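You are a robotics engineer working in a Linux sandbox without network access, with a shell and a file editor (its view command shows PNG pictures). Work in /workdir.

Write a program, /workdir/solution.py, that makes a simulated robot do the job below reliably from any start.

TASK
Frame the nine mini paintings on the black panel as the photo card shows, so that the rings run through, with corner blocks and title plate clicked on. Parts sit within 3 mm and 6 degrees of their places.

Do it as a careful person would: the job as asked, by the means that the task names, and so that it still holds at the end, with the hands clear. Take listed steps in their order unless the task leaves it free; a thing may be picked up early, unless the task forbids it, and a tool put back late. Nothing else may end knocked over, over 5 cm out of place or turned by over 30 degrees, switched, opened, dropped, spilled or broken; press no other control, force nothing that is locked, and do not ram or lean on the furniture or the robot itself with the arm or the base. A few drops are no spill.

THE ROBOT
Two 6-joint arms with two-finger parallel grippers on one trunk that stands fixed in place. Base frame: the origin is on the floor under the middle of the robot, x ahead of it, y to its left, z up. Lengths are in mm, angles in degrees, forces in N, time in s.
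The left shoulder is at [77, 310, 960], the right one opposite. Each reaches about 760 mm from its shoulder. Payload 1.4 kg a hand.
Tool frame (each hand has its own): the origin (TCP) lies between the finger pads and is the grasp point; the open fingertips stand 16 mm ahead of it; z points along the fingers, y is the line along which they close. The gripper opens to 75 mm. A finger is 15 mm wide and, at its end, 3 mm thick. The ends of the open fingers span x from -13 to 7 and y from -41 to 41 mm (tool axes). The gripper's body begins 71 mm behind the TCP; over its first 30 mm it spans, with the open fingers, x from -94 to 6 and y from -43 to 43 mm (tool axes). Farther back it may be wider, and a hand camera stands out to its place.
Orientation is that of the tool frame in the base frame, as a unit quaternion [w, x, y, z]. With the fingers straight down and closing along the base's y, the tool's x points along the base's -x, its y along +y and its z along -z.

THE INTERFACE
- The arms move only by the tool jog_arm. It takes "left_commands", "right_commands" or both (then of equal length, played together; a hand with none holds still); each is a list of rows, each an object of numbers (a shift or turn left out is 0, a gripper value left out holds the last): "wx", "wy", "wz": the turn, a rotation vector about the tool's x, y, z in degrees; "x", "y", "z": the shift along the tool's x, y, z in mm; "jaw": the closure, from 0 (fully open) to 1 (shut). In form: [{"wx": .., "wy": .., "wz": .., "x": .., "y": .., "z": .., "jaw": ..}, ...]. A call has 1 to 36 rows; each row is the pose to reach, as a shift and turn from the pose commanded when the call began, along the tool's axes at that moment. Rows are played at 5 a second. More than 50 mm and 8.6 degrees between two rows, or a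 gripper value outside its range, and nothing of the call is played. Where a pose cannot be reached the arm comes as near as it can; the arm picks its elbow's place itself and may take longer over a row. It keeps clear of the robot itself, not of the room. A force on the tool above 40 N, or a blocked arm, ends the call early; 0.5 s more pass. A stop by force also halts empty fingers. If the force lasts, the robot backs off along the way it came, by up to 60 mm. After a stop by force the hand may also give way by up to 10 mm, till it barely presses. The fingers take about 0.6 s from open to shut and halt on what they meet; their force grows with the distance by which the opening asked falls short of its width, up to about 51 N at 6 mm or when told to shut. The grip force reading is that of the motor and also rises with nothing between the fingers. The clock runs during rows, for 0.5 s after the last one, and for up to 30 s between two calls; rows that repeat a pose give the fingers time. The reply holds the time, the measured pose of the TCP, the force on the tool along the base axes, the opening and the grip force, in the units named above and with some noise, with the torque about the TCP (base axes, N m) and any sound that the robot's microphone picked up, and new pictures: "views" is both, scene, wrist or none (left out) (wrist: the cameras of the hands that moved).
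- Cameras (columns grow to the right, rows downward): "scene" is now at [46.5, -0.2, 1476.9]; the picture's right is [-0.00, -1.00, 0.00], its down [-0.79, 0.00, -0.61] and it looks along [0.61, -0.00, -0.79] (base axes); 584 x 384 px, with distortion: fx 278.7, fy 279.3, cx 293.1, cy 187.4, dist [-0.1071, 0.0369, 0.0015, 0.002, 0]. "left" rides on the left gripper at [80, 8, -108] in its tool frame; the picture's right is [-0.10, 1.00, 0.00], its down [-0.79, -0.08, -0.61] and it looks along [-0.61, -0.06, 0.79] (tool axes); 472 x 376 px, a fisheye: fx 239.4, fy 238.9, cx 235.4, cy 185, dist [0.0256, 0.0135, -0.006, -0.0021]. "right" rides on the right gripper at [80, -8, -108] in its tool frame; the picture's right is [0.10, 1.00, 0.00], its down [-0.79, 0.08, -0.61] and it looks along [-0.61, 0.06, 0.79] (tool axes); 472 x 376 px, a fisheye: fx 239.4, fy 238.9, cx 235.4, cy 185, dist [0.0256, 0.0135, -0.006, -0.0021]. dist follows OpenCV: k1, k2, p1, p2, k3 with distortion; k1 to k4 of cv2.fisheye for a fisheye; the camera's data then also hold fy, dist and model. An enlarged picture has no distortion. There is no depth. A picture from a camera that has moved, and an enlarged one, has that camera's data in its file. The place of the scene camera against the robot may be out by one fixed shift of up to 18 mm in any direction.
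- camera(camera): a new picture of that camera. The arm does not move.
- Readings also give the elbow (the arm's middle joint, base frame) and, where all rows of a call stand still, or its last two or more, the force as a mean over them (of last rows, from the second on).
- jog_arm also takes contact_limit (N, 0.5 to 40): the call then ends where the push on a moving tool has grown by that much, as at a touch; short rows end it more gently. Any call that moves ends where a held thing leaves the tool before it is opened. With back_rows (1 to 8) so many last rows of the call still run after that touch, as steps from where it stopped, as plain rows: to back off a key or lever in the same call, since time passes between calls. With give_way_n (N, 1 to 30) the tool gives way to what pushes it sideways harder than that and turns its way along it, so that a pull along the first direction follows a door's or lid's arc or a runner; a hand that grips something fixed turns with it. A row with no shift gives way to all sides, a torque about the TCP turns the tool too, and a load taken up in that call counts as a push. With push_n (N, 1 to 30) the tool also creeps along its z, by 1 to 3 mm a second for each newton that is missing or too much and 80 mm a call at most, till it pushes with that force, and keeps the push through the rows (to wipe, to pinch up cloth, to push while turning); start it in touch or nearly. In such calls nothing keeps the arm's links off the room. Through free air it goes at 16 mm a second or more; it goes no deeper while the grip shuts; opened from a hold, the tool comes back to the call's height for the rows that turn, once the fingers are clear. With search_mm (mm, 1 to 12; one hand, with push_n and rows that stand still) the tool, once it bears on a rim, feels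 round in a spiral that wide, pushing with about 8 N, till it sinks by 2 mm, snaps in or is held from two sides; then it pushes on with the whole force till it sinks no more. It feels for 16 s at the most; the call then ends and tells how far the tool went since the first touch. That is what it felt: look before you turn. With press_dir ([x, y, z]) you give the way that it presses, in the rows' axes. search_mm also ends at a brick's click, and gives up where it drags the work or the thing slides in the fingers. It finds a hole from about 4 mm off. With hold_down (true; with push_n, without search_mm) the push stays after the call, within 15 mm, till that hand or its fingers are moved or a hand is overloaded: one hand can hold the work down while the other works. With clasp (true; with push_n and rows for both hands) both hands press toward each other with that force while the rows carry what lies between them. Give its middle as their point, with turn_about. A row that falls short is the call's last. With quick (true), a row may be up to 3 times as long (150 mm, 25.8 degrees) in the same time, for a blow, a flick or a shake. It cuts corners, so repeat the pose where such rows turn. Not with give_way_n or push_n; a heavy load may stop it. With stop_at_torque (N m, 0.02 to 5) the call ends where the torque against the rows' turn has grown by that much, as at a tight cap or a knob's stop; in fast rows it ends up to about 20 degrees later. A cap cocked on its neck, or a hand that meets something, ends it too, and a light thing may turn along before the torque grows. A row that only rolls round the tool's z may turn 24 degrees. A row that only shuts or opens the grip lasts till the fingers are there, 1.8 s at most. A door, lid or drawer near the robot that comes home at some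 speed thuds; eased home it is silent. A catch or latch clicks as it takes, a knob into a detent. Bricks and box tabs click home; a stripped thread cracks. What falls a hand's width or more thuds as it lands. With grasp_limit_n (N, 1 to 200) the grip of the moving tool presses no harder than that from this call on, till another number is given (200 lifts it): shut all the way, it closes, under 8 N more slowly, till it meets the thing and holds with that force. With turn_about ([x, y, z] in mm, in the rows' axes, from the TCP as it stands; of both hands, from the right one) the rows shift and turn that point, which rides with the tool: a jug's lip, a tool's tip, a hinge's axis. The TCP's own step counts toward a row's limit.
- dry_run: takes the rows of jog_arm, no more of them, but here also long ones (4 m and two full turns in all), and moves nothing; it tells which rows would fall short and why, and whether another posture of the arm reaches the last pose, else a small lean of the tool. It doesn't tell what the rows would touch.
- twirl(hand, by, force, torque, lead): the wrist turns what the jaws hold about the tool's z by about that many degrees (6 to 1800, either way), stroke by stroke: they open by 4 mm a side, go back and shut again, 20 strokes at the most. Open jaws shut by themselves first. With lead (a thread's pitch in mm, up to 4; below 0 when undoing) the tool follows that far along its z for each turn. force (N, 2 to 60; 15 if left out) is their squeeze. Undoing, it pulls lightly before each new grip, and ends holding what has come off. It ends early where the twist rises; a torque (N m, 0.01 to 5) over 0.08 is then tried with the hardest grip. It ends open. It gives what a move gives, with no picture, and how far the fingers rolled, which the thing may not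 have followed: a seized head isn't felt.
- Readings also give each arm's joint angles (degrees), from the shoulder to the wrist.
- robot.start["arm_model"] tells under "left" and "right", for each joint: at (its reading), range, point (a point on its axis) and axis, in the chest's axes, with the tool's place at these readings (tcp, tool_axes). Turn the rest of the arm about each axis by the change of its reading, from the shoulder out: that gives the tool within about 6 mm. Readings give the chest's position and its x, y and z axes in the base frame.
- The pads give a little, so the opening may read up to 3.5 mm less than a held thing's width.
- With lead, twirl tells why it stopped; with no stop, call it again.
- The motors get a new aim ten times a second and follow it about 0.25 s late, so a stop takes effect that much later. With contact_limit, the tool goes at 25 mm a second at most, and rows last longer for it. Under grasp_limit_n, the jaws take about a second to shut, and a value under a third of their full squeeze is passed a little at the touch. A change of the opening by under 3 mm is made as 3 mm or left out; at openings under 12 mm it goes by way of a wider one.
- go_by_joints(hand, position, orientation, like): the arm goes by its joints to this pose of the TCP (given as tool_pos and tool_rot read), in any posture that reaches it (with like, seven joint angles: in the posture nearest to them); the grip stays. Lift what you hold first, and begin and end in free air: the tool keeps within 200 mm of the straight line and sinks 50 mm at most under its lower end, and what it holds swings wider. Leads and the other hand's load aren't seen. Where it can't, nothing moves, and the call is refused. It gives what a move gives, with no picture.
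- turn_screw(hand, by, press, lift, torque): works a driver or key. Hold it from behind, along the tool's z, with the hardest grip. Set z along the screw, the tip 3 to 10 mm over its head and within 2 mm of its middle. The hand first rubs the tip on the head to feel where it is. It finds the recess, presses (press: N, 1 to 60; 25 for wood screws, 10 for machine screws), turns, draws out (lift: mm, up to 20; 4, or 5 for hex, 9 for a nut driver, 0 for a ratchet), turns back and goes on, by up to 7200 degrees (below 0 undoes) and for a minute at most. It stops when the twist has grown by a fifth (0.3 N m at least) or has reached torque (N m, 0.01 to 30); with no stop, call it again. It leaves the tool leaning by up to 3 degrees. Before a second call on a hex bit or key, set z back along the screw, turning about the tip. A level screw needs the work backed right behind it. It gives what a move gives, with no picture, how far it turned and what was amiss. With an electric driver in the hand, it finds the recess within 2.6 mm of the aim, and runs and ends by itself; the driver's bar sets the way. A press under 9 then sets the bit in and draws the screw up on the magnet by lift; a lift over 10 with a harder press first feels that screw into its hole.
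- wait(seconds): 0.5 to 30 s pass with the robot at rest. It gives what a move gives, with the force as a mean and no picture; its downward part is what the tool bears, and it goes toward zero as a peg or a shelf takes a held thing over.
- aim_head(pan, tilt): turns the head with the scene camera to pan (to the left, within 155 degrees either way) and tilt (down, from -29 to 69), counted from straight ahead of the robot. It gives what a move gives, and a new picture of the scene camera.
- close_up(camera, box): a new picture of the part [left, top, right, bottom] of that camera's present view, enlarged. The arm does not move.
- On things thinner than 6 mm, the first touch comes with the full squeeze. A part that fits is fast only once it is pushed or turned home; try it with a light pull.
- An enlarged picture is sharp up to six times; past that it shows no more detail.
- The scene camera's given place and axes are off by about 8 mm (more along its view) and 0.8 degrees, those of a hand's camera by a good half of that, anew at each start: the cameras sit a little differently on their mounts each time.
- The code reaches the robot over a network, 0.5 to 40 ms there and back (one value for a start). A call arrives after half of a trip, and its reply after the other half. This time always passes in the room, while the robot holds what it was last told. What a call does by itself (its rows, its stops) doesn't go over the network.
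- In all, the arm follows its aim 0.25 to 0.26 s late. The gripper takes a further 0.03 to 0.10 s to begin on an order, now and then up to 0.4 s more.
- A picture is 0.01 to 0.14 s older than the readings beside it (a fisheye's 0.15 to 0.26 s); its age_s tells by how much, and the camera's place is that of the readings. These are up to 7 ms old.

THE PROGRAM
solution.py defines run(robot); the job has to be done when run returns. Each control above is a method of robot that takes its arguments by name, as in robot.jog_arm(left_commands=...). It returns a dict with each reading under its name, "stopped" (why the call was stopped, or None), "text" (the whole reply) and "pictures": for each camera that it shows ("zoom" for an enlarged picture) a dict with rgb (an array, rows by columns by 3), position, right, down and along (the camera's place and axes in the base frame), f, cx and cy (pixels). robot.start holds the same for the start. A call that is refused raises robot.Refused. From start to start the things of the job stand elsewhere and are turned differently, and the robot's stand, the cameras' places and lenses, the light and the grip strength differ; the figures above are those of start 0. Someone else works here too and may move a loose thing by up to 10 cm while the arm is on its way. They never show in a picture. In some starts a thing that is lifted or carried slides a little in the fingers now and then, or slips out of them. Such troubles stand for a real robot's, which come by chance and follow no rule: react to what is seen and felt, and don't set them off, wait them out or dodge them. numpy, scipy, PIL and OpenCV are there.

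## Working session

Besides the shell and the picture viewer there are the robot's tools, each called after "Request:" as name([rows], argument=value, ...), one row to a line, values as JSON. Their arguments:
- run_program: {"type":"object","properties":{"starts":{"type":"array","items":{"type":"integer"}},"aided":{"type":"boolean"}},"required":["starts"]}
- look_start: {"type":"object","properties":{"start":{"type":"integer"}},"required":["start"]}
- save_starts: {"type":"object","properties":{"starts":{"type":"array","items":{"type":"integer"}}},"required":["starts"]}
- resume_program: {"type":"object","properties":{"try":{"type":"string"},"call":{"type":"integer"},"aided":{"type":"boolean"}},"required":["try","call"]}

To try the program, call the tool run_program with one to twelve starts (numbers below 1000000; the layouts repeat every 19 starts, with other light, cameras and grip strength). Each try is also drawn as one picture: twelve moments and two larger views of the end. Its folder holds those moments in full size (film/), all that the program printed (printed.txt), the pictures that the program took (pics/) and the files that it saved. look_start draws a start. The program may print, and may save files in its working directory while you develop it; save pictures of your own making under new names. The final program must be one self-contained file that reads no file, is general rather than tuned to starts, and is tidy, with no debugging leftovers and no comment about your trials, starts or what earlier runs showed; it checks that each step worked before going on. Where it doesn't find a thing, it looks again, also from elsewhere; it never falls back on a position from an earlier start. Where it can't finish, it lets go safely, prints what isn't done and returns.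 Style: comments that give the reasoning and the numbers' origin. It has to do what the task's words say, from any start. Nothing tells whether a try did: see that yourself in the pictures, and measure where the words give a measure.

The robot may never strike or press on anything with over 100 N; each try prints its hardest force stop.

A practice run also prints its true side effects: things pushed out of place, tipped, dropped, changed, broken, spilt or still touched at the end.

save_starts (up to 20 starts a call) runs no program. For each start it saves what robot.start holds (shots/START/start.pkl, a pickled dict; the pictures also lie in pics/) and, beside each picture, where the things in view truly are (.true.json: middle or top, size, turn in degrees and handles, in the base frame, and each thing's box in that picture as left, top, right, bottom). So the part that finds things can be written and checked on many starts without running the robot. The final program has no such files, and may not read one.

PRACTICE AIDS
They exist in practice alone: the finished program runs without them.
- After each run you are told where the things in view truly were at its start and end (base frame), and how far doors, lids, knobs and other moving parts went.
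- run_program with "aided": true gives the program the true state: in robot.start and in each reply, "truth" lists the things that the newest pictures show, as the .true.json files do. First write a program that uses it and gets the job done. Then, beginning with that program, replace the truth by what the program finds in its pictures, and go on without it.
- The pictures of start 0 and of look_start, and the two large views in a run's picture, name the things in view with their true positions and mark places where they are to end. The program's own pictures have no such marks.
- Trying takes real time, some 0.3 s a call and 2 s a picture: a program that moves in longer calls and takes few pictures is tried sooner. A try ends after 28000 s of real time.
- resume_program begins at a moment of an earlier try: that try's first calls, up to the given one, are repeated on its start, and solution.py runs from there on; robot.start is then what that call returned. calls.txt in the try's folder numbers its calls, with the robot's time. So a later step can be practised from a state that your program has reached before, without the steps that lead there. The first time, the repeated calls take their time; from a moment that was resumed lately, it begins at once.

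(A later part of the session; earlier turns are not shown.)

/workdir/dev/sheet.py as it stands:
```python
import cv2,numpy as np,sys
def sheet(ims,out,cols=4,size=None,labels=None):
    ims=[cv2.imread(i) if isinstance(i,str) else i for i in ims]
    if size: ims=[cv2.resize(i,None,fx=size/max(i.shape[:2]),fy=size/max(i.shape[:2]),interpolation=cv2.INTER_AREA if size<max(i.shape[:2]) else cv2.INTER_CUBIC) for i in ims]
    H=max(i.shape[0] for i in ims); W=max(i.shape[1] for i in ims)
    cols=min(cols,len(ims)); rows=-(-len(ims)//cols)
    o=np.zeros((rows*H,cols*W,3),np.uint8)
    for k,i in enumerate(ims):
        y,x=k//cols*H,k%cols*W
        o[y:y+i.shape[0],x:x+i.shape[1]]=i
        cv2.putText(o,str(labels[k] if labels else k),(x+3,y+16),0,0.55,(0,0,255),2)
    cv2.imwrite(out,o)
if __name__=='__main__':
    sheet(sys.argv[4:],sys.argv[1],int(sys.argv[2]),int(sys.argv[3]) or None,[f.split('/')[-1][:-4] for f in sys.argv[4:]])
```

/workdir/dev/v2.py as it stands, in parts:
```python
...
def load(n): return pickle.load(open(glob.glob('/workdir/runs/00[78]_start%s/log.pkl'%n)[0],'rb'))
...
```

View /workdir/view/s112.jpg

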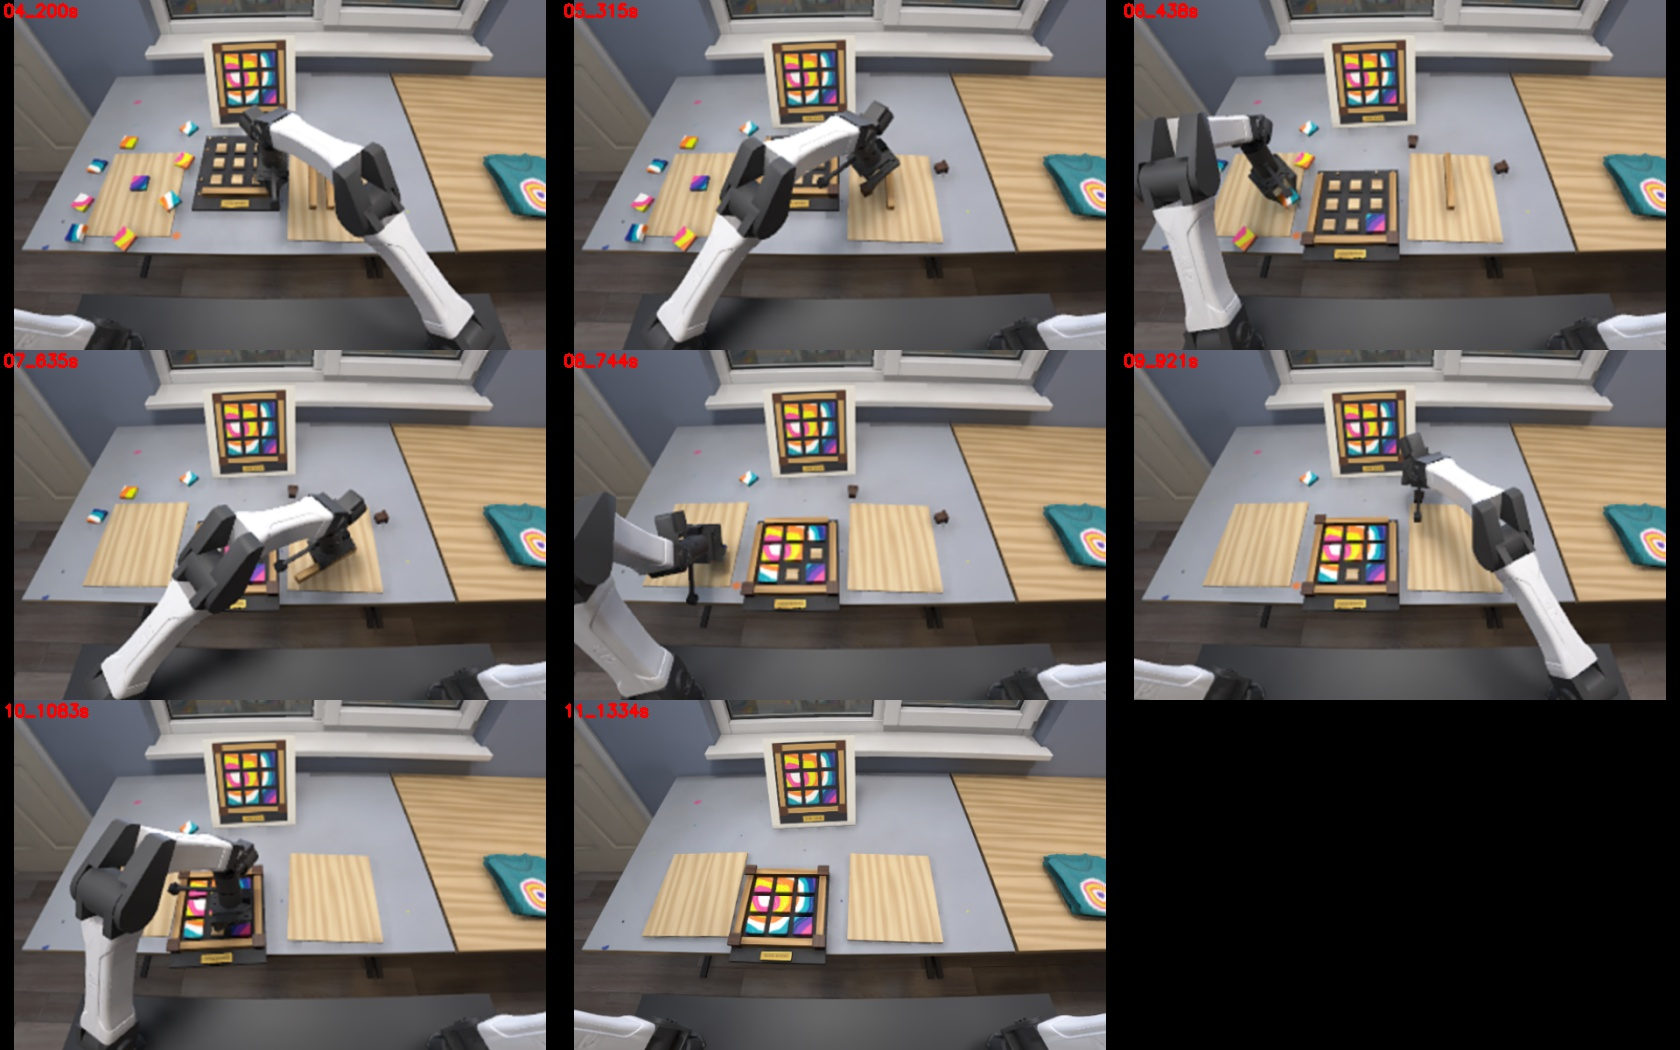

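```bash
cd /workdir && awk '$2>960' runs/041_start112/calls.txt | awk '{printf "%s:%s:%s ", $1,$2,substr($4,1,3)} END{print ""}' | fold -w 200; ls runs/041_start112/pics | grep png | tail -130 | tr '\n' ' '
```

```text
782:961.4:jog 783:963.3:jog 784:964.3:jog 785:965.3:wai 786:965.3:clo 787:972.6:jog 788:973.7:wai 789:973.7:clo 790:975.3:jog 791:976.8:jog 792:978.2:jog 793:980.2:jog 794:981.2:wai 795:981.3:clo 796:
982.4:jog 797:983.4:wai 798:983.4:clo 799:985.0:jog 800:987.0:jog 801:988.1:jog 802:989.2:wai 803:989.2:clo 804:993.3:jog 805:994.3:wai 806:994.4:clo 807:995.5:jog 808:1000.5:jog 809:1001.6:wai 810:10
01.6:clo 811:1003.6:jog 812:1004.4:jog 813:1005.7:jog 814:1007.1:jog 815:1009.8:jog 816:1009.9:clo 817:1009.9:clo 818:1009.9:clo 819:1010.0:clo 820:1010.0:clo 821:1010.1:clo 822:1014.6:jog 823:1015.6:
wai 824:1015.6:clo 825:1016.4:jog 826:1017.5:wai 827:1017.5:clo 828:1019.1:jog 829:1019.8:jog 830:1021.8:jog 831:1022.7:jog 832:1023.8:wai 833:1023.8:clo 834:1027.7:jog 835:1028.8:wai 836:1028.8:clo 8
37:1030.6:jog 838:1031.6:wai 839:1031.6:clo 840:1032.6:jog 841:1033.6:wai 842:1033.7:clo 843:1034.6:jog 844:1035.6:wai 845:1035.7:clo 846:1037.2:jog 847:1038.2:wai 848:1038.3:clo 849:1039.6:jog 850:10
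41.0:jog 851:1042.0:wai 852:1042.0:clo 853:1046.1:jog 854:1047.2:wai 855:1047.2:clo 856:1048.7:jog 857:1051.2:jog 858:1053.0:jog 859:1057.1:jog 860:1057.2:clo 861:1057.2:clo 862:1057.3:clo 863:1057.3:
clo 864:1057.3:clo 865:1057.4:clo 866:1064.0:jog 867:1065.1:wai 868:1065.1:clo 869:1066.8:jog 870:1067.8:wai 871:1067.9:clo 872:1069.8:jog 873:1071.4:jog 874:1072.3:jog 875:1073.9:jog 876:1075.8:jog 8
77:1078.0:jog 878:1079.7:jog 879:1081.3:jog 880:1082.7:jog 881:1088.2:jog 882:1088.2:clo 883:1088.3:clo 884:1088.3:clo 885:1088.4:clo 886:1088.4:clo 887:1088.5:clo 888:1093.4:jog 889:1094.4:wai 890:10
94.5:clo 891:1095.7:jog 892:1096.8:wai 893:1096.8:clo 894:1098.6:jog 895:1100.3:jog 896:1101.3:jog 897:1102.8:jog 898:1104.8:jog 899:1106.9:jog 900:1109.1:jog 901:1110.3:jog 902:1111.6:jog 903:1115.4:
jog 904:1115.4:clo 905:1115.5:clo 906:1115.5:clo 907:1115.6:clo 908:1115.6:clo 909:1115.6:clo 910:1120.3:jog 911:1121.4:wai 912:1121.4:clo 913:1122.7:jog 914:1123.7:wai 915:1123.7:clo 916:1125.5:jog 9
17:1127.3:jog 918:1128.2:jog 919:1129.8:jog 920:1131.7:jog 921:1133.9:jog 922:1134.9:jog 923:1136.7:jog 924:1138.0:jog 925:1141.6:jog 926:1141.6:clo 927:1141.7:clo 928:1141.7:clo 929:1141.7:clo 930:11
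41.8:clo 931:1141.8:clo 932:1148.9:jog 933:1150.0:wai 934:1150.0:clo 935:1151.7:jog 936:1152.8:wai 937:1152.8:clo 938:1154.8:jog 939:1156.3:jog 940:1157.2:jog 941:1158.8:jog 942:1160.7:jog 943:1162.9:
jog 944:1165.6:jog 945:1167.2:jog 946:1168.5:jog 947:1174.1:jog 948:1174.2:clo 949:1174.2:clo 950:1174.2:clo 951:1174.3:clo 952:1174.3:clo 953:1174.4:clo 954:1179.2:jog 955:1180.2:wai 956:1180.2:clo 9
57:1181.8:jog 958:1182.8:wai 959:1182.8:clo 960:1184.8:jog 961:1186.2:jog 962:1187.1:jog 963:1188.7:jog 964:1190.6:jog 965:1193.3:jog 966:1194.7:jog 967:1196.0:jog 968:1199.8:jog 969:1199.8:clo 970:11
99.9:clo 971:1199.9:clo 972:1200.0:clo 973:1200.0:clo 974:1200.0:clo 975:1204.8:jog 976:1205.9:wai 977:1205.9:clo 978:1207.4:jog 979:1208.4:wai 980:1208.5:clo 981:1210.5:jog 982:1212.0:jog 983:1213.0:
jog 984:1214.5:jog 985:1216.5:jog 986:1218.7:jog 987:1219.8:jog 988:1221.4:jog 989:1222.8:jog 990:1226.3:jog 991:1226.4:clo 992:1226.4:clo 993:1226.5:clo 994:1226.5:clo 995:1226.5:clo 996:1226.6:clo 9
97:1234.3:jog 998:1235.3:wai 999:1235.3:clo 1000:1236.4:jog 1001:1237.4:wai 1002:1237.4:clo 1003:1238.6:jog 1004:1243.0:jog 1005:1244.9:jog 1006:1249.3:jog 1007:1249.3:clo 1008:1249.4:clo 1009:1249.4:
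clo 1010:1249.5:clo 1011:1249.5:clo 1012:1249.5:clo 1013:1257.7:jog 1014:1258.7:wai 1015:1258.7:clo 1016:1259.7:jog 1017:1260.8:wai 1018:1260.8:clo 1019:1261.7:jog 1020:1262.7:wai 1021:1262.8:clo 1022
:1263.7:jog 1023:1264.7:wai 1024:1264.7:clo 1025:1265.5:jog 1026:1266.6:wai 1027:1266.6:clo 1028:1268.5:jog 1029:1269.3:jog 1030:1270.0:jog 1031:1271.6:jog 1032:1272.5:jog 1033:1273.5:wai 1034:1273.6:
clo 1035:1279.7:jog 1036:1280.8:wai 1037:1280.8:clo 1038:1282.7:jog 1039:1284.1:jog 1040:1285.5:jog 1041:1286.8:jog 1042:1293.2:jog 1043:1299.0:jog 1044:1300.0:wai 1045:1300.1:clo 1046:1301.1:jog 1047
:1302.1:wai 1048:1302.1:clo 1049:1303.7:jog 1050:1304.5:jog 1051:1306.6:jog 1052:1307.6:jog 1053:1308.6:wai 1054:1308.6:clo 1055:1313.0:jog 1056:1314.0:wai 1057:1314.0:clo 1058:1315.7:jog 1059:1316.7:
wai 1060:1316.8:clo 1061:1317.8:jog 1062:1318.8:wai 1063:1318.8:clo 1064:1320.0:jog 1065:1321.0:wai 1066:1321.0:clo 1067:1322.7:jog 1068:1323.7:wai 1069:1323.7:clo 1070:1325.1:jog 1071:1326.5:jog 1072
:1327.5:wai 1073:1327.5:clo 1074:1334.0:jog 1075:1334.0:clo 1076:1334.1:clo 1077:1334.1:clo 1078:1334.2:clo 1079:1334.2:clo 1080:1334.2:clo 
562_zoom.png 569_zoom.png 572_zoom.png 578_zoom.png 581_zoom.png 584_zoom.png 587_zoom.png 590_zoom.png 593_zoom.png 596_zoom.png 599_zoom.png 603_zoom.png 606_zoom.png 609_zoom.png 613_zoom.png 616_zoom.png 619_zoom.png 624_zoom.png 627_zoom.png 633_zoom.png 636_zoom.png 641_zoom.png 645_zoom.png 648_zoom.png 651_zoom.png 654_zoom.png 657_zoom.png 660_zoom.png 664_zoom.png 667_zoom.png 670_zoom.png 675_zoom.png 679_zoom.png 685_zoom.png 688_zoom.png 693_zoom.png 696_zoom.png 699_zoom.png 702_zoom.png 706_zoom.png 711_zoom.png 714_zoom.png 717_zoom.png 723_zoom.png 726_zoom.png 734_zoom.png 737_zoom.png 744_zoom.png 747_zoom.png 753_zoom.png 756_zoom.png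 761_zoom.png 764_zoom.png 767_zoom.png 770_zoom.png 773_zoom.png 776_zoom.png 779_zoom.png 784_zoom.png 787_zoom.png 794_zoom.png 797_zoom.png 802_zoom.png 803_zoom.png 804_zoom.png 805_zoom.png 806_zoom.png 807_zoom.png 811_zoom.png 814_zoom.png 817_zoom.png 822_zoom.png 825_zoom.png 832_zoom.png 835_zoom.png 840_zoom.png 844_zoom.png 850_zoom.png 853_zoom.png 858_zoom.png 861_zoom.png 865_zoom.png 871_zoom.png 872_zoom.png 873_zoom.png 874_zoom.png 875_zoom.png 876_zoom.png 879_zoom.png 882_zoom.png 888_zoom.png 892_zoom.png 895_zoom.png 898_zoom.png 901_zoom.png 904_zoom.png 908_zoom.png 911_zoom.png 916_zoom.png 917_zoom.png 918_zoom.png 919_zoom.png 920_zoom.png 921_zoom.png 924_zoom.png 927_zoom.png 939_zoom.png 940_zoom.png 941_zoom.png 942_zoom.png 943_zoom.png 944_zoom.png 947_zoom.png 950_zoom.png 961_zoom.png 962_zoom.png 963_zoom.png 964_zoom.png 965_zoom.png 966_zoom.png 969_zoom.png 972_zoom.png 984_zoom.png 985_zoom.png 986_zoom.png 987_zoom.png 988_zoom.png 989_zoom.png 992_zoom.png 995_zoom.png 
```

```bash
cd /workdir && cat dev/dbg.py; cat dev/replay2.py; cat build.sh; ls dev
```

```text
"""debug wrapper: traces and overlays; solution.py = exec of src + this"""
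import os,traceback
np.set_printoptions(suppress=True,linewidth=250,precision=1)
_LOG=[]; _OUT=open('trace.txt','w'); _N=[0]; _T0=time.time()
STD=('clock','left_','right_','left j','right j','chest','head pan')
def _say(*a): print('%4d %5.0f'%(len(_LOG),_CLK[0]),*a,file=_OUT,flush=True)
_CLK=[0]
def _draw(view,items,others=()):
    im=np.ascontiguousarray(view.image[:,:,::-1].astype(np.uint8))
    for shape,frame in items:
        e=Edges(view,shape,frame,[o for o in others if o[1] is not frame],spacing=7)
        for p,r in zip(e.pixels,e.rim):
            cv2.circle(im,tuple(int(v) for v in np.round(p*16)),14,(0,255,0) if r else (255,0,255),-1,cv2.LINE_AA,4)
    return im
class Rec:
    def __init__(s,robot): s._r=robot; s.start=robot.start; s.Refused=robot.Refused
    def __getattr__(s,n):
        def f(**k):
            r=getattr(s._r,n)(**k); _CLK[0]=r.get('clock',_CLK[0])
            _LOG.append(dict(name=n,args=k,reply={a:b for a,b in r.items() if a!='pictures'}))
            for p in r.get('pictures',{}).values(): p['call']=len(_LOG)
            if n in('jog_arm','wait'):
                ex=[l[:200] for l in r['text'].split('\n') if l and not l.startswith(STD)]
                if ex: _say('   !',ex)
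            return r
        return f
_FITS=[]; _refine=refine
def refine(shape,frame,view,spread,others=(),*a,**k):
    f=_refine(shape,frame,view,spread,others,*a,**k); _FITS.append((f,shape,view,others)); return f
_vinit=View.__init__
def _vi(s,picture,*a,**k): _vinit(s,picture,*a,**k); s.picture=picture
View.__init__=_vi
_CASES=[]
def _wrap(cls,name,before=None,after=None):
    old=getattr(cls,name)
    def f(s,*a,**k):
        c=before(s,*a,**k) if before else None
        r=None
        try: r=old(s,*a,**k); return r
        finally:
            if after: after(s,c,r,*a,**k)
    setattr(cls,name,f)
def _best(tag,near=None):
    if not _FITS: return ''
    f,shape,view,others=max(_FITS,key=lambda x:x[0].support) if near is None else min(_FITS,key=lambda x:sum(apart(x[0].pose,near)))
    os.makedirs('ov',exist_ok=True)
    cv2.imwrite('ov/%04d_%s.jpg'%(view.picture.get('call',0),tag),_draw(view,[(shape,f.pose)],others))
    _CASES.append(dict(tag=tag,call=view.picture.get('call',0),pic={k:(cv2.imencode('.png',v)[1] if k=='rgb' else v) for k,v in view.picture.items()},camera=view.camera,pose=f.pose,support=f.support,screens=view.screens if False else None,opening=_LOG and {h:[e for e in _LOG if 'left_grip_width' in e['reply']][-1]['reply'][h+'_grip_width'] for h in('left','right')}))
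    return 's%.2f n%d/%d'%(f.support,f.count,len(_FITS))
def _clr(*a,**k): _FITS.clear()
def _tag(shape): return next((k.name[:4] for k in KINDS if k.shape is shape),'panel')
def _b_loc(s,view,shape,frames,*a): _FITS.clear(); return None,s.arm.tool(),frames[0][0]
_SEEN=[]
def _a_loc(s,c,r,view,shape,frames,*a):
    if r is not None: _SEEN.append(dict(call=len(_LOG),arm=s.arm.name,tag=_tag(shape),reading=s.arm.reading,tool=s.arm.tool(),before=c[1],thing=r,mount=s.arm.mount,load=bool(s.arm.load)))
    _say('  loc',_tag(shape),_best(_tag(shape)),'NONE' if r is None else 'arm %s thing %s'%(twist_between(c[1],s.arm.tool()),twist_between(c[2],r)))
_wrap(Hand,'locate',_b_loc,_a_loc)
def _b_ld(s,p,**k): _FITS.clear(); return s.arm.hold
_wrap(Hand,'find_load',_b_ld,lambda s,c,r,p,**k:_say('  load',_best('hold'+_tag(s.arm.load.shape),s.arm.hold),twist_between(c,s.arm.hold),'w',s.arm.opening))
_wrap(Hand,'look_at_seat',None,lambda s,c,r,g:r is not None and _say('   seat',twist_between(np.eye(4),inverse(s.bench.panel@g)@s.arm.tool()@s.arm.hold),'zmax %.1f'%r[:,2].max()))
def _a_sits(s,c,r,p):
    _FITS[:]=[f for f in _FITS if f[1] is p.shape]
    _say('  SITS',p,r,_best('insp'+_tag(p.shape)),*['%.2f%s'%(f[0].support,twist_between(p.pose,f[0].pose)) for f in _FITS[:3]])
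_wrap(Hand,'sits',None,_a_sits)
_wrap(Hand,'press',None,lambda s,c,r,p:_say('  PRESS',p,p.clicked))
_wrap(Hand,'slide_panel',lambda s,st,*a:_say('SLIDE',s.arm.name,s.bench.panel[:3,3],'to',st[:3,3]))
_wrap(Job,'revisit',lambda s,p:_say('REVISIT',p,p.seat))
_wrap(Bench,'identify',None,lambda s,c,r,v,p:r or _say('  identify changed',p))
_wrap(Bench,'holes_show',None,lambda s,c,r,v,p,f:r and r>-.25 and _say('  holes %.2f'%r))
_HOME=[]
def _a_home(s,c,r,sv,p,fit):
    _HOME.append('%s%d:%.2f/%.1f/%.1f%s'%(p.kind.name[:2],p.seat,s.score(sv,p.kind,fit),*apart(fit.pose,p.pose),'' if r else '!!'))
_wrap(Bench,'seems_home',None,_a_home)
_wrap(Bench,'review',None,lambda s,c,r,sv,*a:(_HOME and _say('  home',*_HOME),_HOME.clear()))
_tinit=Trouble.__init__
def _ti(s,*a): _tinit(s,*a); _say('TROUBLE',*a)
Trouble.__init__=_ti
_wrap(Hand,'lower',None,lambda s,c,r,*a,**k:_say('  lower short',r if r is None else round(r,1),'F',s.arm.force))
_wrap(Hand,'shut',None,lambda s,c,r,w,q:_say('  shut',w,s.arm.opening))
_wrap(Arm,'find_fingers',_clr,lambda s,c,r:_say('mount',s.name,_best('mount'),twist_between(s.mount,inverse(r.pose)@s.mount)))
def _b_step(s,st): _say('STEP',st.part,st.part.pose[:3,3],st.arm.name,'cost %.1f lean %d seat'%(st.cost,st.grasp.lean),st.seat,st.push or st.goal[:3,3],'real %.0f'%(time.time()-_T0))
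_wrap(Job,'carry_out',_b_step)
_SURVEYS=[]
def _b_sv(s,survey,*a,**k):
    v=survey.view; _dump(_JOB[-1],s)
    pickle.dump(dict(pic=dict(v.picture,rgb=cv2.imencode('.png',v.picture['rgb'])[1]),camera=v.camera,opening=_JOB[-1].active.arm.opening,screens=[(p,m) for _,p,m in v.screens],state=_STATES.pop()),open('sv_%04d.pkl'%len(_LOG),'wb'))
def _a_sv(s,c,r,survey,*a,**k):
    os.makedirs('ov',exist_ok=True); th=s.things(); im=_draw(survey.view,th,th); cv2.imwrite('ov/%04d_survey.jpg'%len(_LOG),im[0:600,60:1620] if im.shape[1]>1500 else im); _FITS.clear()
    _say('survey',len(s.parts),'new',[str(p) for p in r or []] if len(r or [])<6 else len(r),'panel',s.panel[:3,3],round(heading(s.panel[:3,0]),1),'edge',s.edge[:3,3])
_wrap(Bench,'find_parts',_b_sv,_a_sv)
_run=run
def run(robot):
    try: _run(Rec(robot))
    except Exception: _say(traceback.format_exc()); raise
    finally:
        pickle.dump(dict(log=_LOG,cases=_CASES,seen=_SEEN),open('log.pkl','wb')); _say('END real %.0f'%(time.time()-_T0))
def _a_pull(s,c,r,p): _say('  PULL',p,'F',s.arm._f,*['%.2f'%f[0].support for f in _FITS[:2]])
_wrap(Hand,'try_pull',_clr,_a_pull)
_wrap(Arm,'close_up',None,lambda s,c,r,*a,**k:setattr(s,'_f',s.force))
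_STATES=[]
def _dump(j,b=None):
    b=b or j.bench
    _STATES.append(dict(call=len(_LOG),panel=b.panel,edge=b.edge,boards=list(b.boards),level=b.level,span=list(b.span),sides=b.sides,origin=b.origin,handle=b.handle,
        stand=(b.stand[0].solids[0].rings,b.stand[1]),misses=[(k.name,p) for k,p in b.misses],card=b.card.__dict__,
        parts=[dict(kind=p.kind.name,**{k:v for k,v in p.__dict__.items() if k not in('kind','shape','grip')}) for p in b.parts],
        arms=[dict(errors=a.errors.copy(),failures=list(a.failures),mount=a.mount,base=a.base) for a in j.arms]))
    pickle.dump(_STATES,open('states.pkl','wb'))
_pinit=Planner.__init__
_JOB=[]
_wrap(Job,'run',lambda s:_JOB.append(s))
def _pi(s,*a,**k):
    if _JOB and (not _STATES or _STATES[-1]['call']!=len(_LOG)): _dump(_JOB[-1])
    _pinit(s,*a,**k)
Planner.__init__=_pi
"""replay2.py RUN: plays a run's replies to the present solution.py until the calls differ; catches crashes early"""
import sys,os,pickle,json,glob,cv2,numpy as np,tempfile
run=sys.argv[1]; D='/workdir/runs/'+run
L=pickle.load(open(D+'/log.pkl','rb'))['log']
N=sorted((os.path.basename(f)[:-5] for f in glob.glob(D+'/pics/*.json') if 'true' not in f),key=lambda s:int(s.split('_')[0]))
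def pic(n):
    p=json.load(open(D+'/pics/%s.json'%n)); p['rgb']=np.ascontiguousarray(cv2.imread(D+'/pics/%s.png'%n)[:,:,::-1]); return p
n=int(run.split('start')[1])
class Stop(BaseException): pass
class Fake:
    class Refused(Exception): pass
    def __init__(s):
        s.start=pickle.load(open('/workdir/shots/%d/start.pkl'%n,'rb')); s.i=0; s.p=3
    def __getattr__(s,name):
        def f(**k):
            if s.i>=len(L) or L[s.i]['name']!=name: print(run,'diverged',s.i,len(L)); raise Stop
            r=dict(L[s.i]['reply']); s.i+=1
            if name in('aim_head','camera','close_up'):
                r['pictures']={'zoom' if name=='close_up' else 'scene':pic(N[s.p])}; s.p+=1
            return r
        return f
os.makedirs('/tmp/rp_'+run,exist_ok=True); os.chdir('/tmp/rp_'+run)
G={}; exec(open('/workdir/solution.py').read(),G); R=Fake()
try: G['run'](R)
except Stop: pass
#!/bin/sh
# ./build.sh      -> final solution.py ; ./build.sh dbg -> with tracing
cd /workdir
python3 - "$@" <<'P'
import glob,sys
s='\n\n'.join(open(f).read().strip('\n')+'\n' for f in sorted(glob.glob('src/*.py')))
if len(sys.argv)>1:
    s+='\n\nimport time,pickle\n'+open('dev/dbg.py').read()
    for f in sys.argv[2:]: s+='\n'+open(f).read()
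open('solution.py','w').write(s)
P
__pycache__
a1.py
a2.py
a3.py
a4.py
a5.py
a6.py
a7.py
b1.py
b2.py
b3.py
base.py
benches.pkl
c1.py
c2.py
c3.py
c4.py
c5.py
d1.py
d2.py
d3.py
d4.py
d5.py
d6.py
d7.py
d8.py
dbg.py
dims.py
e1.py
e2.py
e3.py
ed.py
exp.py
f1.py
f2.py
faces.pkl
fin.py
g1.py
g2.py
g3.py
g4.py
h1.py
h2.py
h3.py
h4.py
h5.py
holds.pkl
i1.py
i2.py
i3.py
i4.py
junk_a.pkl
junk_b.pkl
k1.py
k2.py
k3.py
k4.py
k5.py
k6.py
k7.py
k8.py
k9.py
l1.py
lib.py
m1.py
m2.pkl
m2.py
m3.py
m4.py
m5.py
m6.py
m7.py
m8.py
m9.py
n1.py
n2.py
n3.py
n4.py
nb.py
p1.py
p2.py
p3.py
pk.py
plates.pkl
plates2.pkl
r1.py
r2.py
replay.py
replay2.py
s1.py
s2.py
sheet.py
src_bak_017
src_bak_018
src_bak_038
st.py
states
sv.py
t1.py
t2.py
t3.py
t4.py
t5.py
tb.py
tb1.py
tb2.py
tb3.py
tb4.py
tr.sh
ts.sh
v1.py
v2.py
v3.py
x1.py
x2.py
x3.py
x_deaf.py
x_drop.py
x_nudge.py
x_tumble.py
```

```bash
cd /workdir && python3 - <<'P'
import json,glob,os
fs=sorted(glob.glob('runs/041_start112/pics/*.json'),key=lambda f:int(os.path.basename(f).split('_')[0]))
for f in fs[-125:]:
    j=json.load(open(f)); 
    p=j['position']
    print(os.path.basename(f)[:-5],[round(v) for v in p], end=' | ')
print(j.keys())
P
```

```text
779_zoom [542, 173, 904] | 784_zoom [542, 173, 926] | 787_zoom [512, 151, 905] | 794_zoom [700, -122, 901] | 797_zoom [698, -119, 881] | 802_zoom [44, 0, 1474] | 803_zoom [44, 0, 1474] | 804_zoom [44, 0, 1474] | 805_zoom [44, 0, 1474] | 806_zoom [44, 0, 1474] | 807_zoom [44, 0, 1474] | 811_zoom [532, -39, 827] | 814_zoom [529, -35, 810] | 817_zoom [528, -33, 808] | 822_zoom [530, -33, 801] | 825_zoom [442, -278, 797] | 832_zoom [450, -4, 853] | 835_zoom [449, -6, 834] | 840_zoom [447, -3, 813] | 844_zoom [434, 374, 937] | 850_zoom [432, 319, 947] | 853_zoom [431, 318, 933] | 858_zoom [434, 319, 930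] | 861_zoom [547, -19, 961] | 865_zoom [430, 317, 924] | 871_zoom [44, 0, 1474] | 872_zoom [44, 0, 1474] | 873_zoom [44, 0, 1474] | 874_zoom [44, 0, 1474] | 875_zoom [44, 0, 1474] | 876_zoom [44, 0, 1474] | 879_zoom [427, 317, 943] | 882_zoom [432, 319, 932] | 888_zoom [436, 320, 932] | 892_zoom [548, 28, 958] | 895_zoom [550, 29, 933] | 898_zoom [542, 32, 925] | 901_zoom [543, 34, 928] | 904_zoom [544, 34, 918] | 908_zoom [543, 35, 939] | 911_zoom [430, 93, 895] | 916_zoom [44, 0, 1474] | 917_zoom [44, 0, 1474] | 918_zoom [44, 0, 1474] | 919_zoom [44, 0, 1474] | 920_zoom [44, 0, 1474] | 921_zoom [44, 0, 1474] | 924_zoom [370, 259, 925] | 927_zoom [368, 259, 898] | 939_zoom [44, 0, 1474] | 940_zoom [44, 0, 1474] | 941_zoom [44, 0, 1474] | 942_zoom [44, 0, 1474] | 943_zoom [44, 0, 1474] | 944_zoom [44, 0, 1474] | 947_zoom [277, 184, 913] | 950_zoom [272, 182, 891] | 961_zoom [44, 0, 1474] | 962_zoom [44, 0, 1474] | 963_zoom [44, 0, 1474] | 964_zoom [44, 0, 1474] | 965_zoom [44, 0, 1474] | 966_zoom [44, 0, 1474] | 969_zoom [360, 92, 915] | 972_zoom [360, 94, 891] | 984_zoom [44, 0, 1474] | 985_zoom [44, 0, 1474] | 986_zoom [44, 0, 1474] | 987_zoom [44, 0, 1474] | 988_zoom [44, 0, 1474] | 989_zoom [44, 0, 1474] | 992_zoom [383, 274, 906] | 995_zoom [378, 275, 882] | 1006_zoom [44, 0, 1474] | 1007_zoom [44, 0, 1474] | 1008_zoom [44, 0, 1474] | 1009_zoom [44, 0, 1474] | 1010_zoom [44, 0, 1474] | 1011_zoom [44, 0, 1474] | 1014_zoom [260, 184, 893] | 1017_zoom [264, 186, 874] | 1027_zoom [44, 0, 1474] | 1028_zoom [44, 0, 1474] | 1029_zoom [44, 0, 1474] | 1030_zoom [44, 0, 1474] | 1031_zoom [44, 0, 1474] | 1032_zoom [44, 0, 1474] | 1036_zoom [356, 127, 933] | 1039_zoom [355, 127, 912] | 1050_zoom [44, 0, 1474] | 1051_zoom [44, 0, 1474] | 1052_zoom [44, 0, 1474] | 1053_zoom [44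, 0, 1474] | 1054_zoom [44, 0, 1474] | 1055_zoom [44, 0, 1474] | 1058_zoom [721, 236, 826] | 1061_zoom [727, 237, 809] | 1066_zoom [44, 0, 1474] | 1067_zoom [44, 0, 1474] | 1068_zoom [44, 0, 1474] | 1069_zoom [44, 0, 1474] | 1070_zoom [44, 0, 1474] | 1071_zoom [44, 0, 1474] | 1074_zoom [604, 414, 796] | 1077_zoom [606, 416, 787] | 1080_zoom [602, 417, 786] | 1083_zoom [600, 417, 781] | 1086_zoom [608, 416, 790] | 1094_zoom [602, 413, 782] | 1097_zoom [453, -40, 789] | 1105_zoom [441, -312, 864] | 1108_zoom [446, -310, 850] | 1114_zoom [445, -308, 848] | 1117_zoom [370, 58, 880] | 1120_zoom [368, 57, 851] | 1123_zoom [367, 60, 856] | 1126_zoom [365, 60, 856] | 1129_zoom [366, 60, 844] | 1133_zoom [365, 60, 863] | 1135_zoom [44, 0, 1474] | 1136_zoom [44, 0, 1474] | 1137_zoom [44, 0, 1474] | 1138_zoom [44, 0, 1474] | 1139_zoom [44, 0, 1474] | 1140_zoom [44, 0, 1474] | dict_keys(['position', 'right', 'down', 'along', 'f', 'cx', 'cy', 'age_s'])
```

```bash
cd /workdir && P=runs/041_start112/pics; python3 dev/sheet.py view/a.jpg 3 560 $P/917_zoom.png $P/940_zoom.png $P/962_zoom.png $P/920_zoom.png $P/943_zoom.png $P/965_zoom.png $P/924_zoom.png $P/927_zoom.png $P/950_zoom.png
```

```text
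(no output)
```

View /workdir/view/a.jpg

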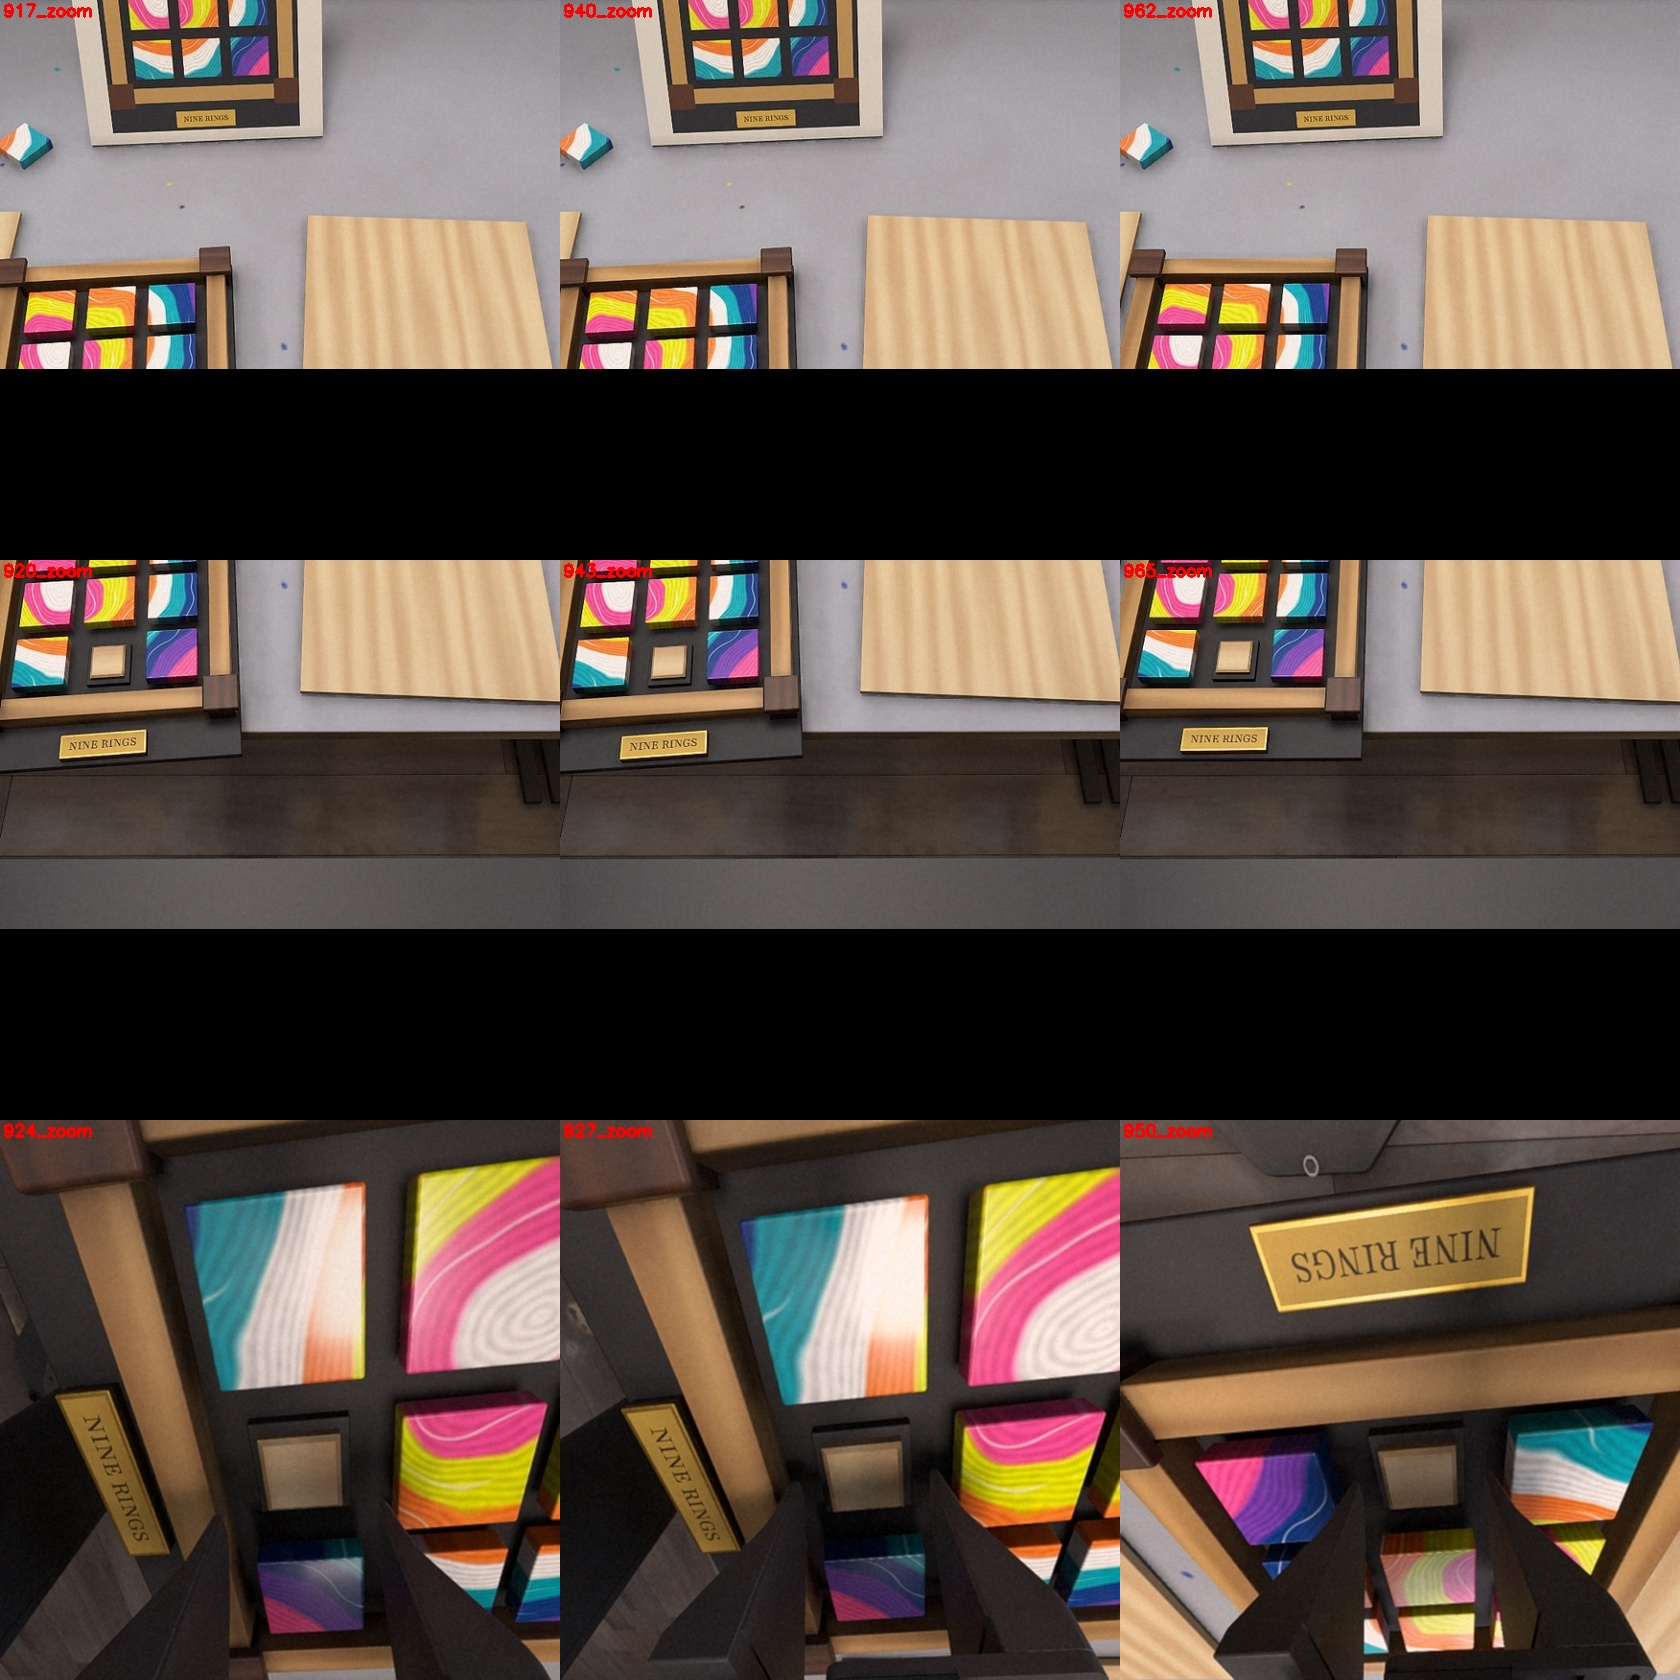

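```bash
cd /workdir && P=runs/041_start112/pics; python3 dev/sheet.py view/a.jpg 4 440 $P/806_zoom.png $P/875_zoom.png $P/920_zoom.png $P/844_zoom.png $P/850_zoom.png $P/853_zoom.png $P/858_zoom.png $P/861_zoom.png $P/865_zoom.png $P/879_zoom.png $P/882_zoom.png $P/888_zoom.png $P/892_zoom.png $P/904_zoom.png $P/908_zoom.png $P/911_zoom.png
```

```text
(no output)
```

View /workdir/view/a.jpg

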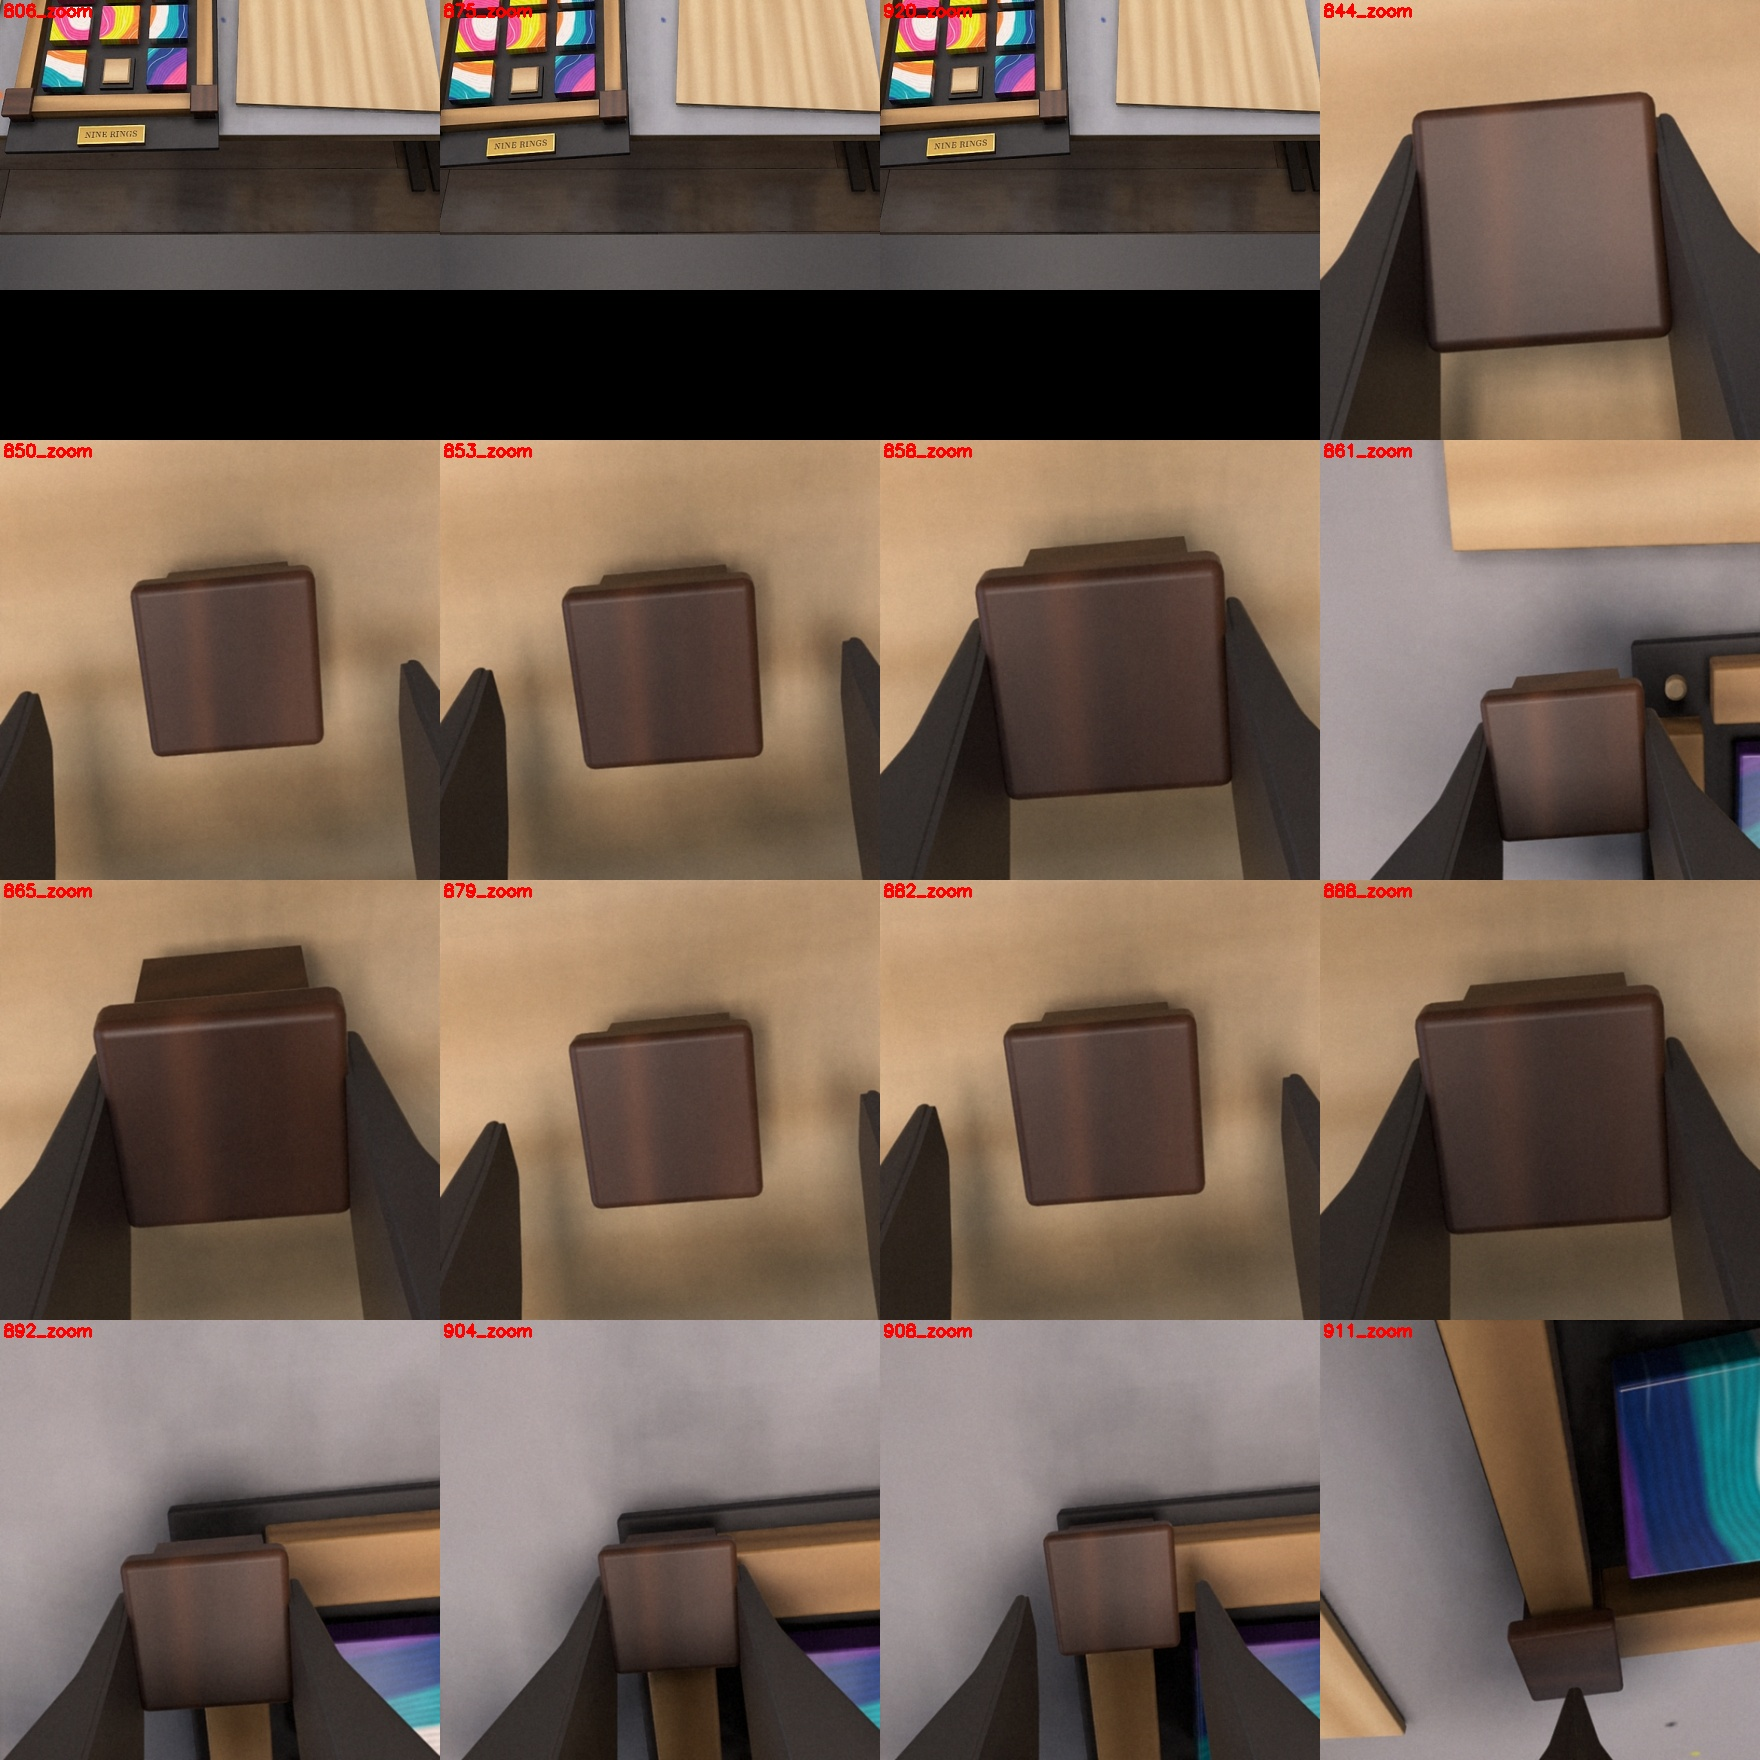

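```bash
cd /workdir && P=runs/041_start112/pics; python3 dev/sheet.py view/a.jpg 4 440 $P/803_zoom.png $P/811_zoom.png $P/817_zoom.png $P/822_zoom.png $P/825_zoom.png $P/832_zoom.png $P/835_zoom.png $P/840_zoom.png; awk '$2>880 && $2<975' runs/041_start112/calls.txt | awk '{printf "%s:%s:%s ", $1,$2,substr($4,1,3)} END{print ""}' | fold -w 200; python3 - <<'P'
import json,numpy as np
for n in (794,797,811,814,817,822,825,832,835,840,844):
    j=json.load(open('/workdir/runs/041_start112/pics/%d_zoom.json'%n)); print(n,np.round(j['position']),np.round(j['along'],2),np.round(j['right'],2))
P
```

```text
735:881.1:jog 736:883.6:jog 737:885.4:jog 738:889.7:jog 739:896.6:jog 740:897.7:wai 741:897.7:clo 742:898.9:jog 743:899.9:wai 744:900.0:clo 745:901.2:jog 746:903.9:jog 747:905.7:jog 748:912.4:jog 749:
912.5:clo 750:912.5:clo 751:912.6:clo 752:912.6:clo 753:912.6:clo 754:912.7:clo 755:920.1:jog 756:921.1:wai 757:921.2:clo 758:922.3:jog 759:923.4:wai 760:923.4:clo 761:924.2:jog 762:925.3:wai 763:925.
3:clo 764:927.5:jog 765:929.5:jog 766:930.8:jog 767:931.9:wai 768:931.9:clo 769:937.2:jog 770:938.3:wai 771:938.3:clo 772:940.1:jog 773:941.4:jog 774:942.8:jog 775:949.7:jog 776:955.7:jog 777:956.7:wa
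i 778:956.7:clo 779:958.1:jog 780:959.1:wai 781:959.2:clo 782:961.4:jog 783:963.3:jog 784:964.3:jog 785:965.3:wai 786:965.3:clo 787:972.6:jog 788:973.7:wai 789:973.7:clo 
794 [ 700. -122.  901.] [-0.09  0.81 -0.58] [-0.38 -0.57 -0.73]
797 [ 698. -119.  881.] [-0.08  0.8  -0.59] [-0.35 -0.58 -0.74]
811 [532. -39. 827.] [ 1.   -0.09 -0.05] [ 0.09  1.   -0.04]
814 [529. -35. 810.] [ 0.99 -0.12 -0.04] [ 0.12  0.99 -0.05]
817 [528. -33. 808.] [ 0.99 -0.12 -0.04] [ 0.12  0.99 -0.06]
822 [530. -33. 801.] [ 0.99 -0.11 -0.04] [ 0.11  0.99 -0.05]
825 [ 442. -278.  797.] [-0.05  1.   -0.07] [-0.99 -0.06 -0.09]
832 [450.  -4. 853.] [-0.07 -0.98 -0.21] [ 1.   -0.08  0.05]
835 [449.  -6. 834.] [-0.06 -0.98 -0.21] [ 1.   -0.07  0.06]
840 [447.  -3. 813.] [-0.05 -0.98 -0.22] [ 1.   -0.06  0.05]
844 [434. 374. 937.] [ 0.03 -0.05 -1.  ] [-0.99  0.1  -0.03]
```

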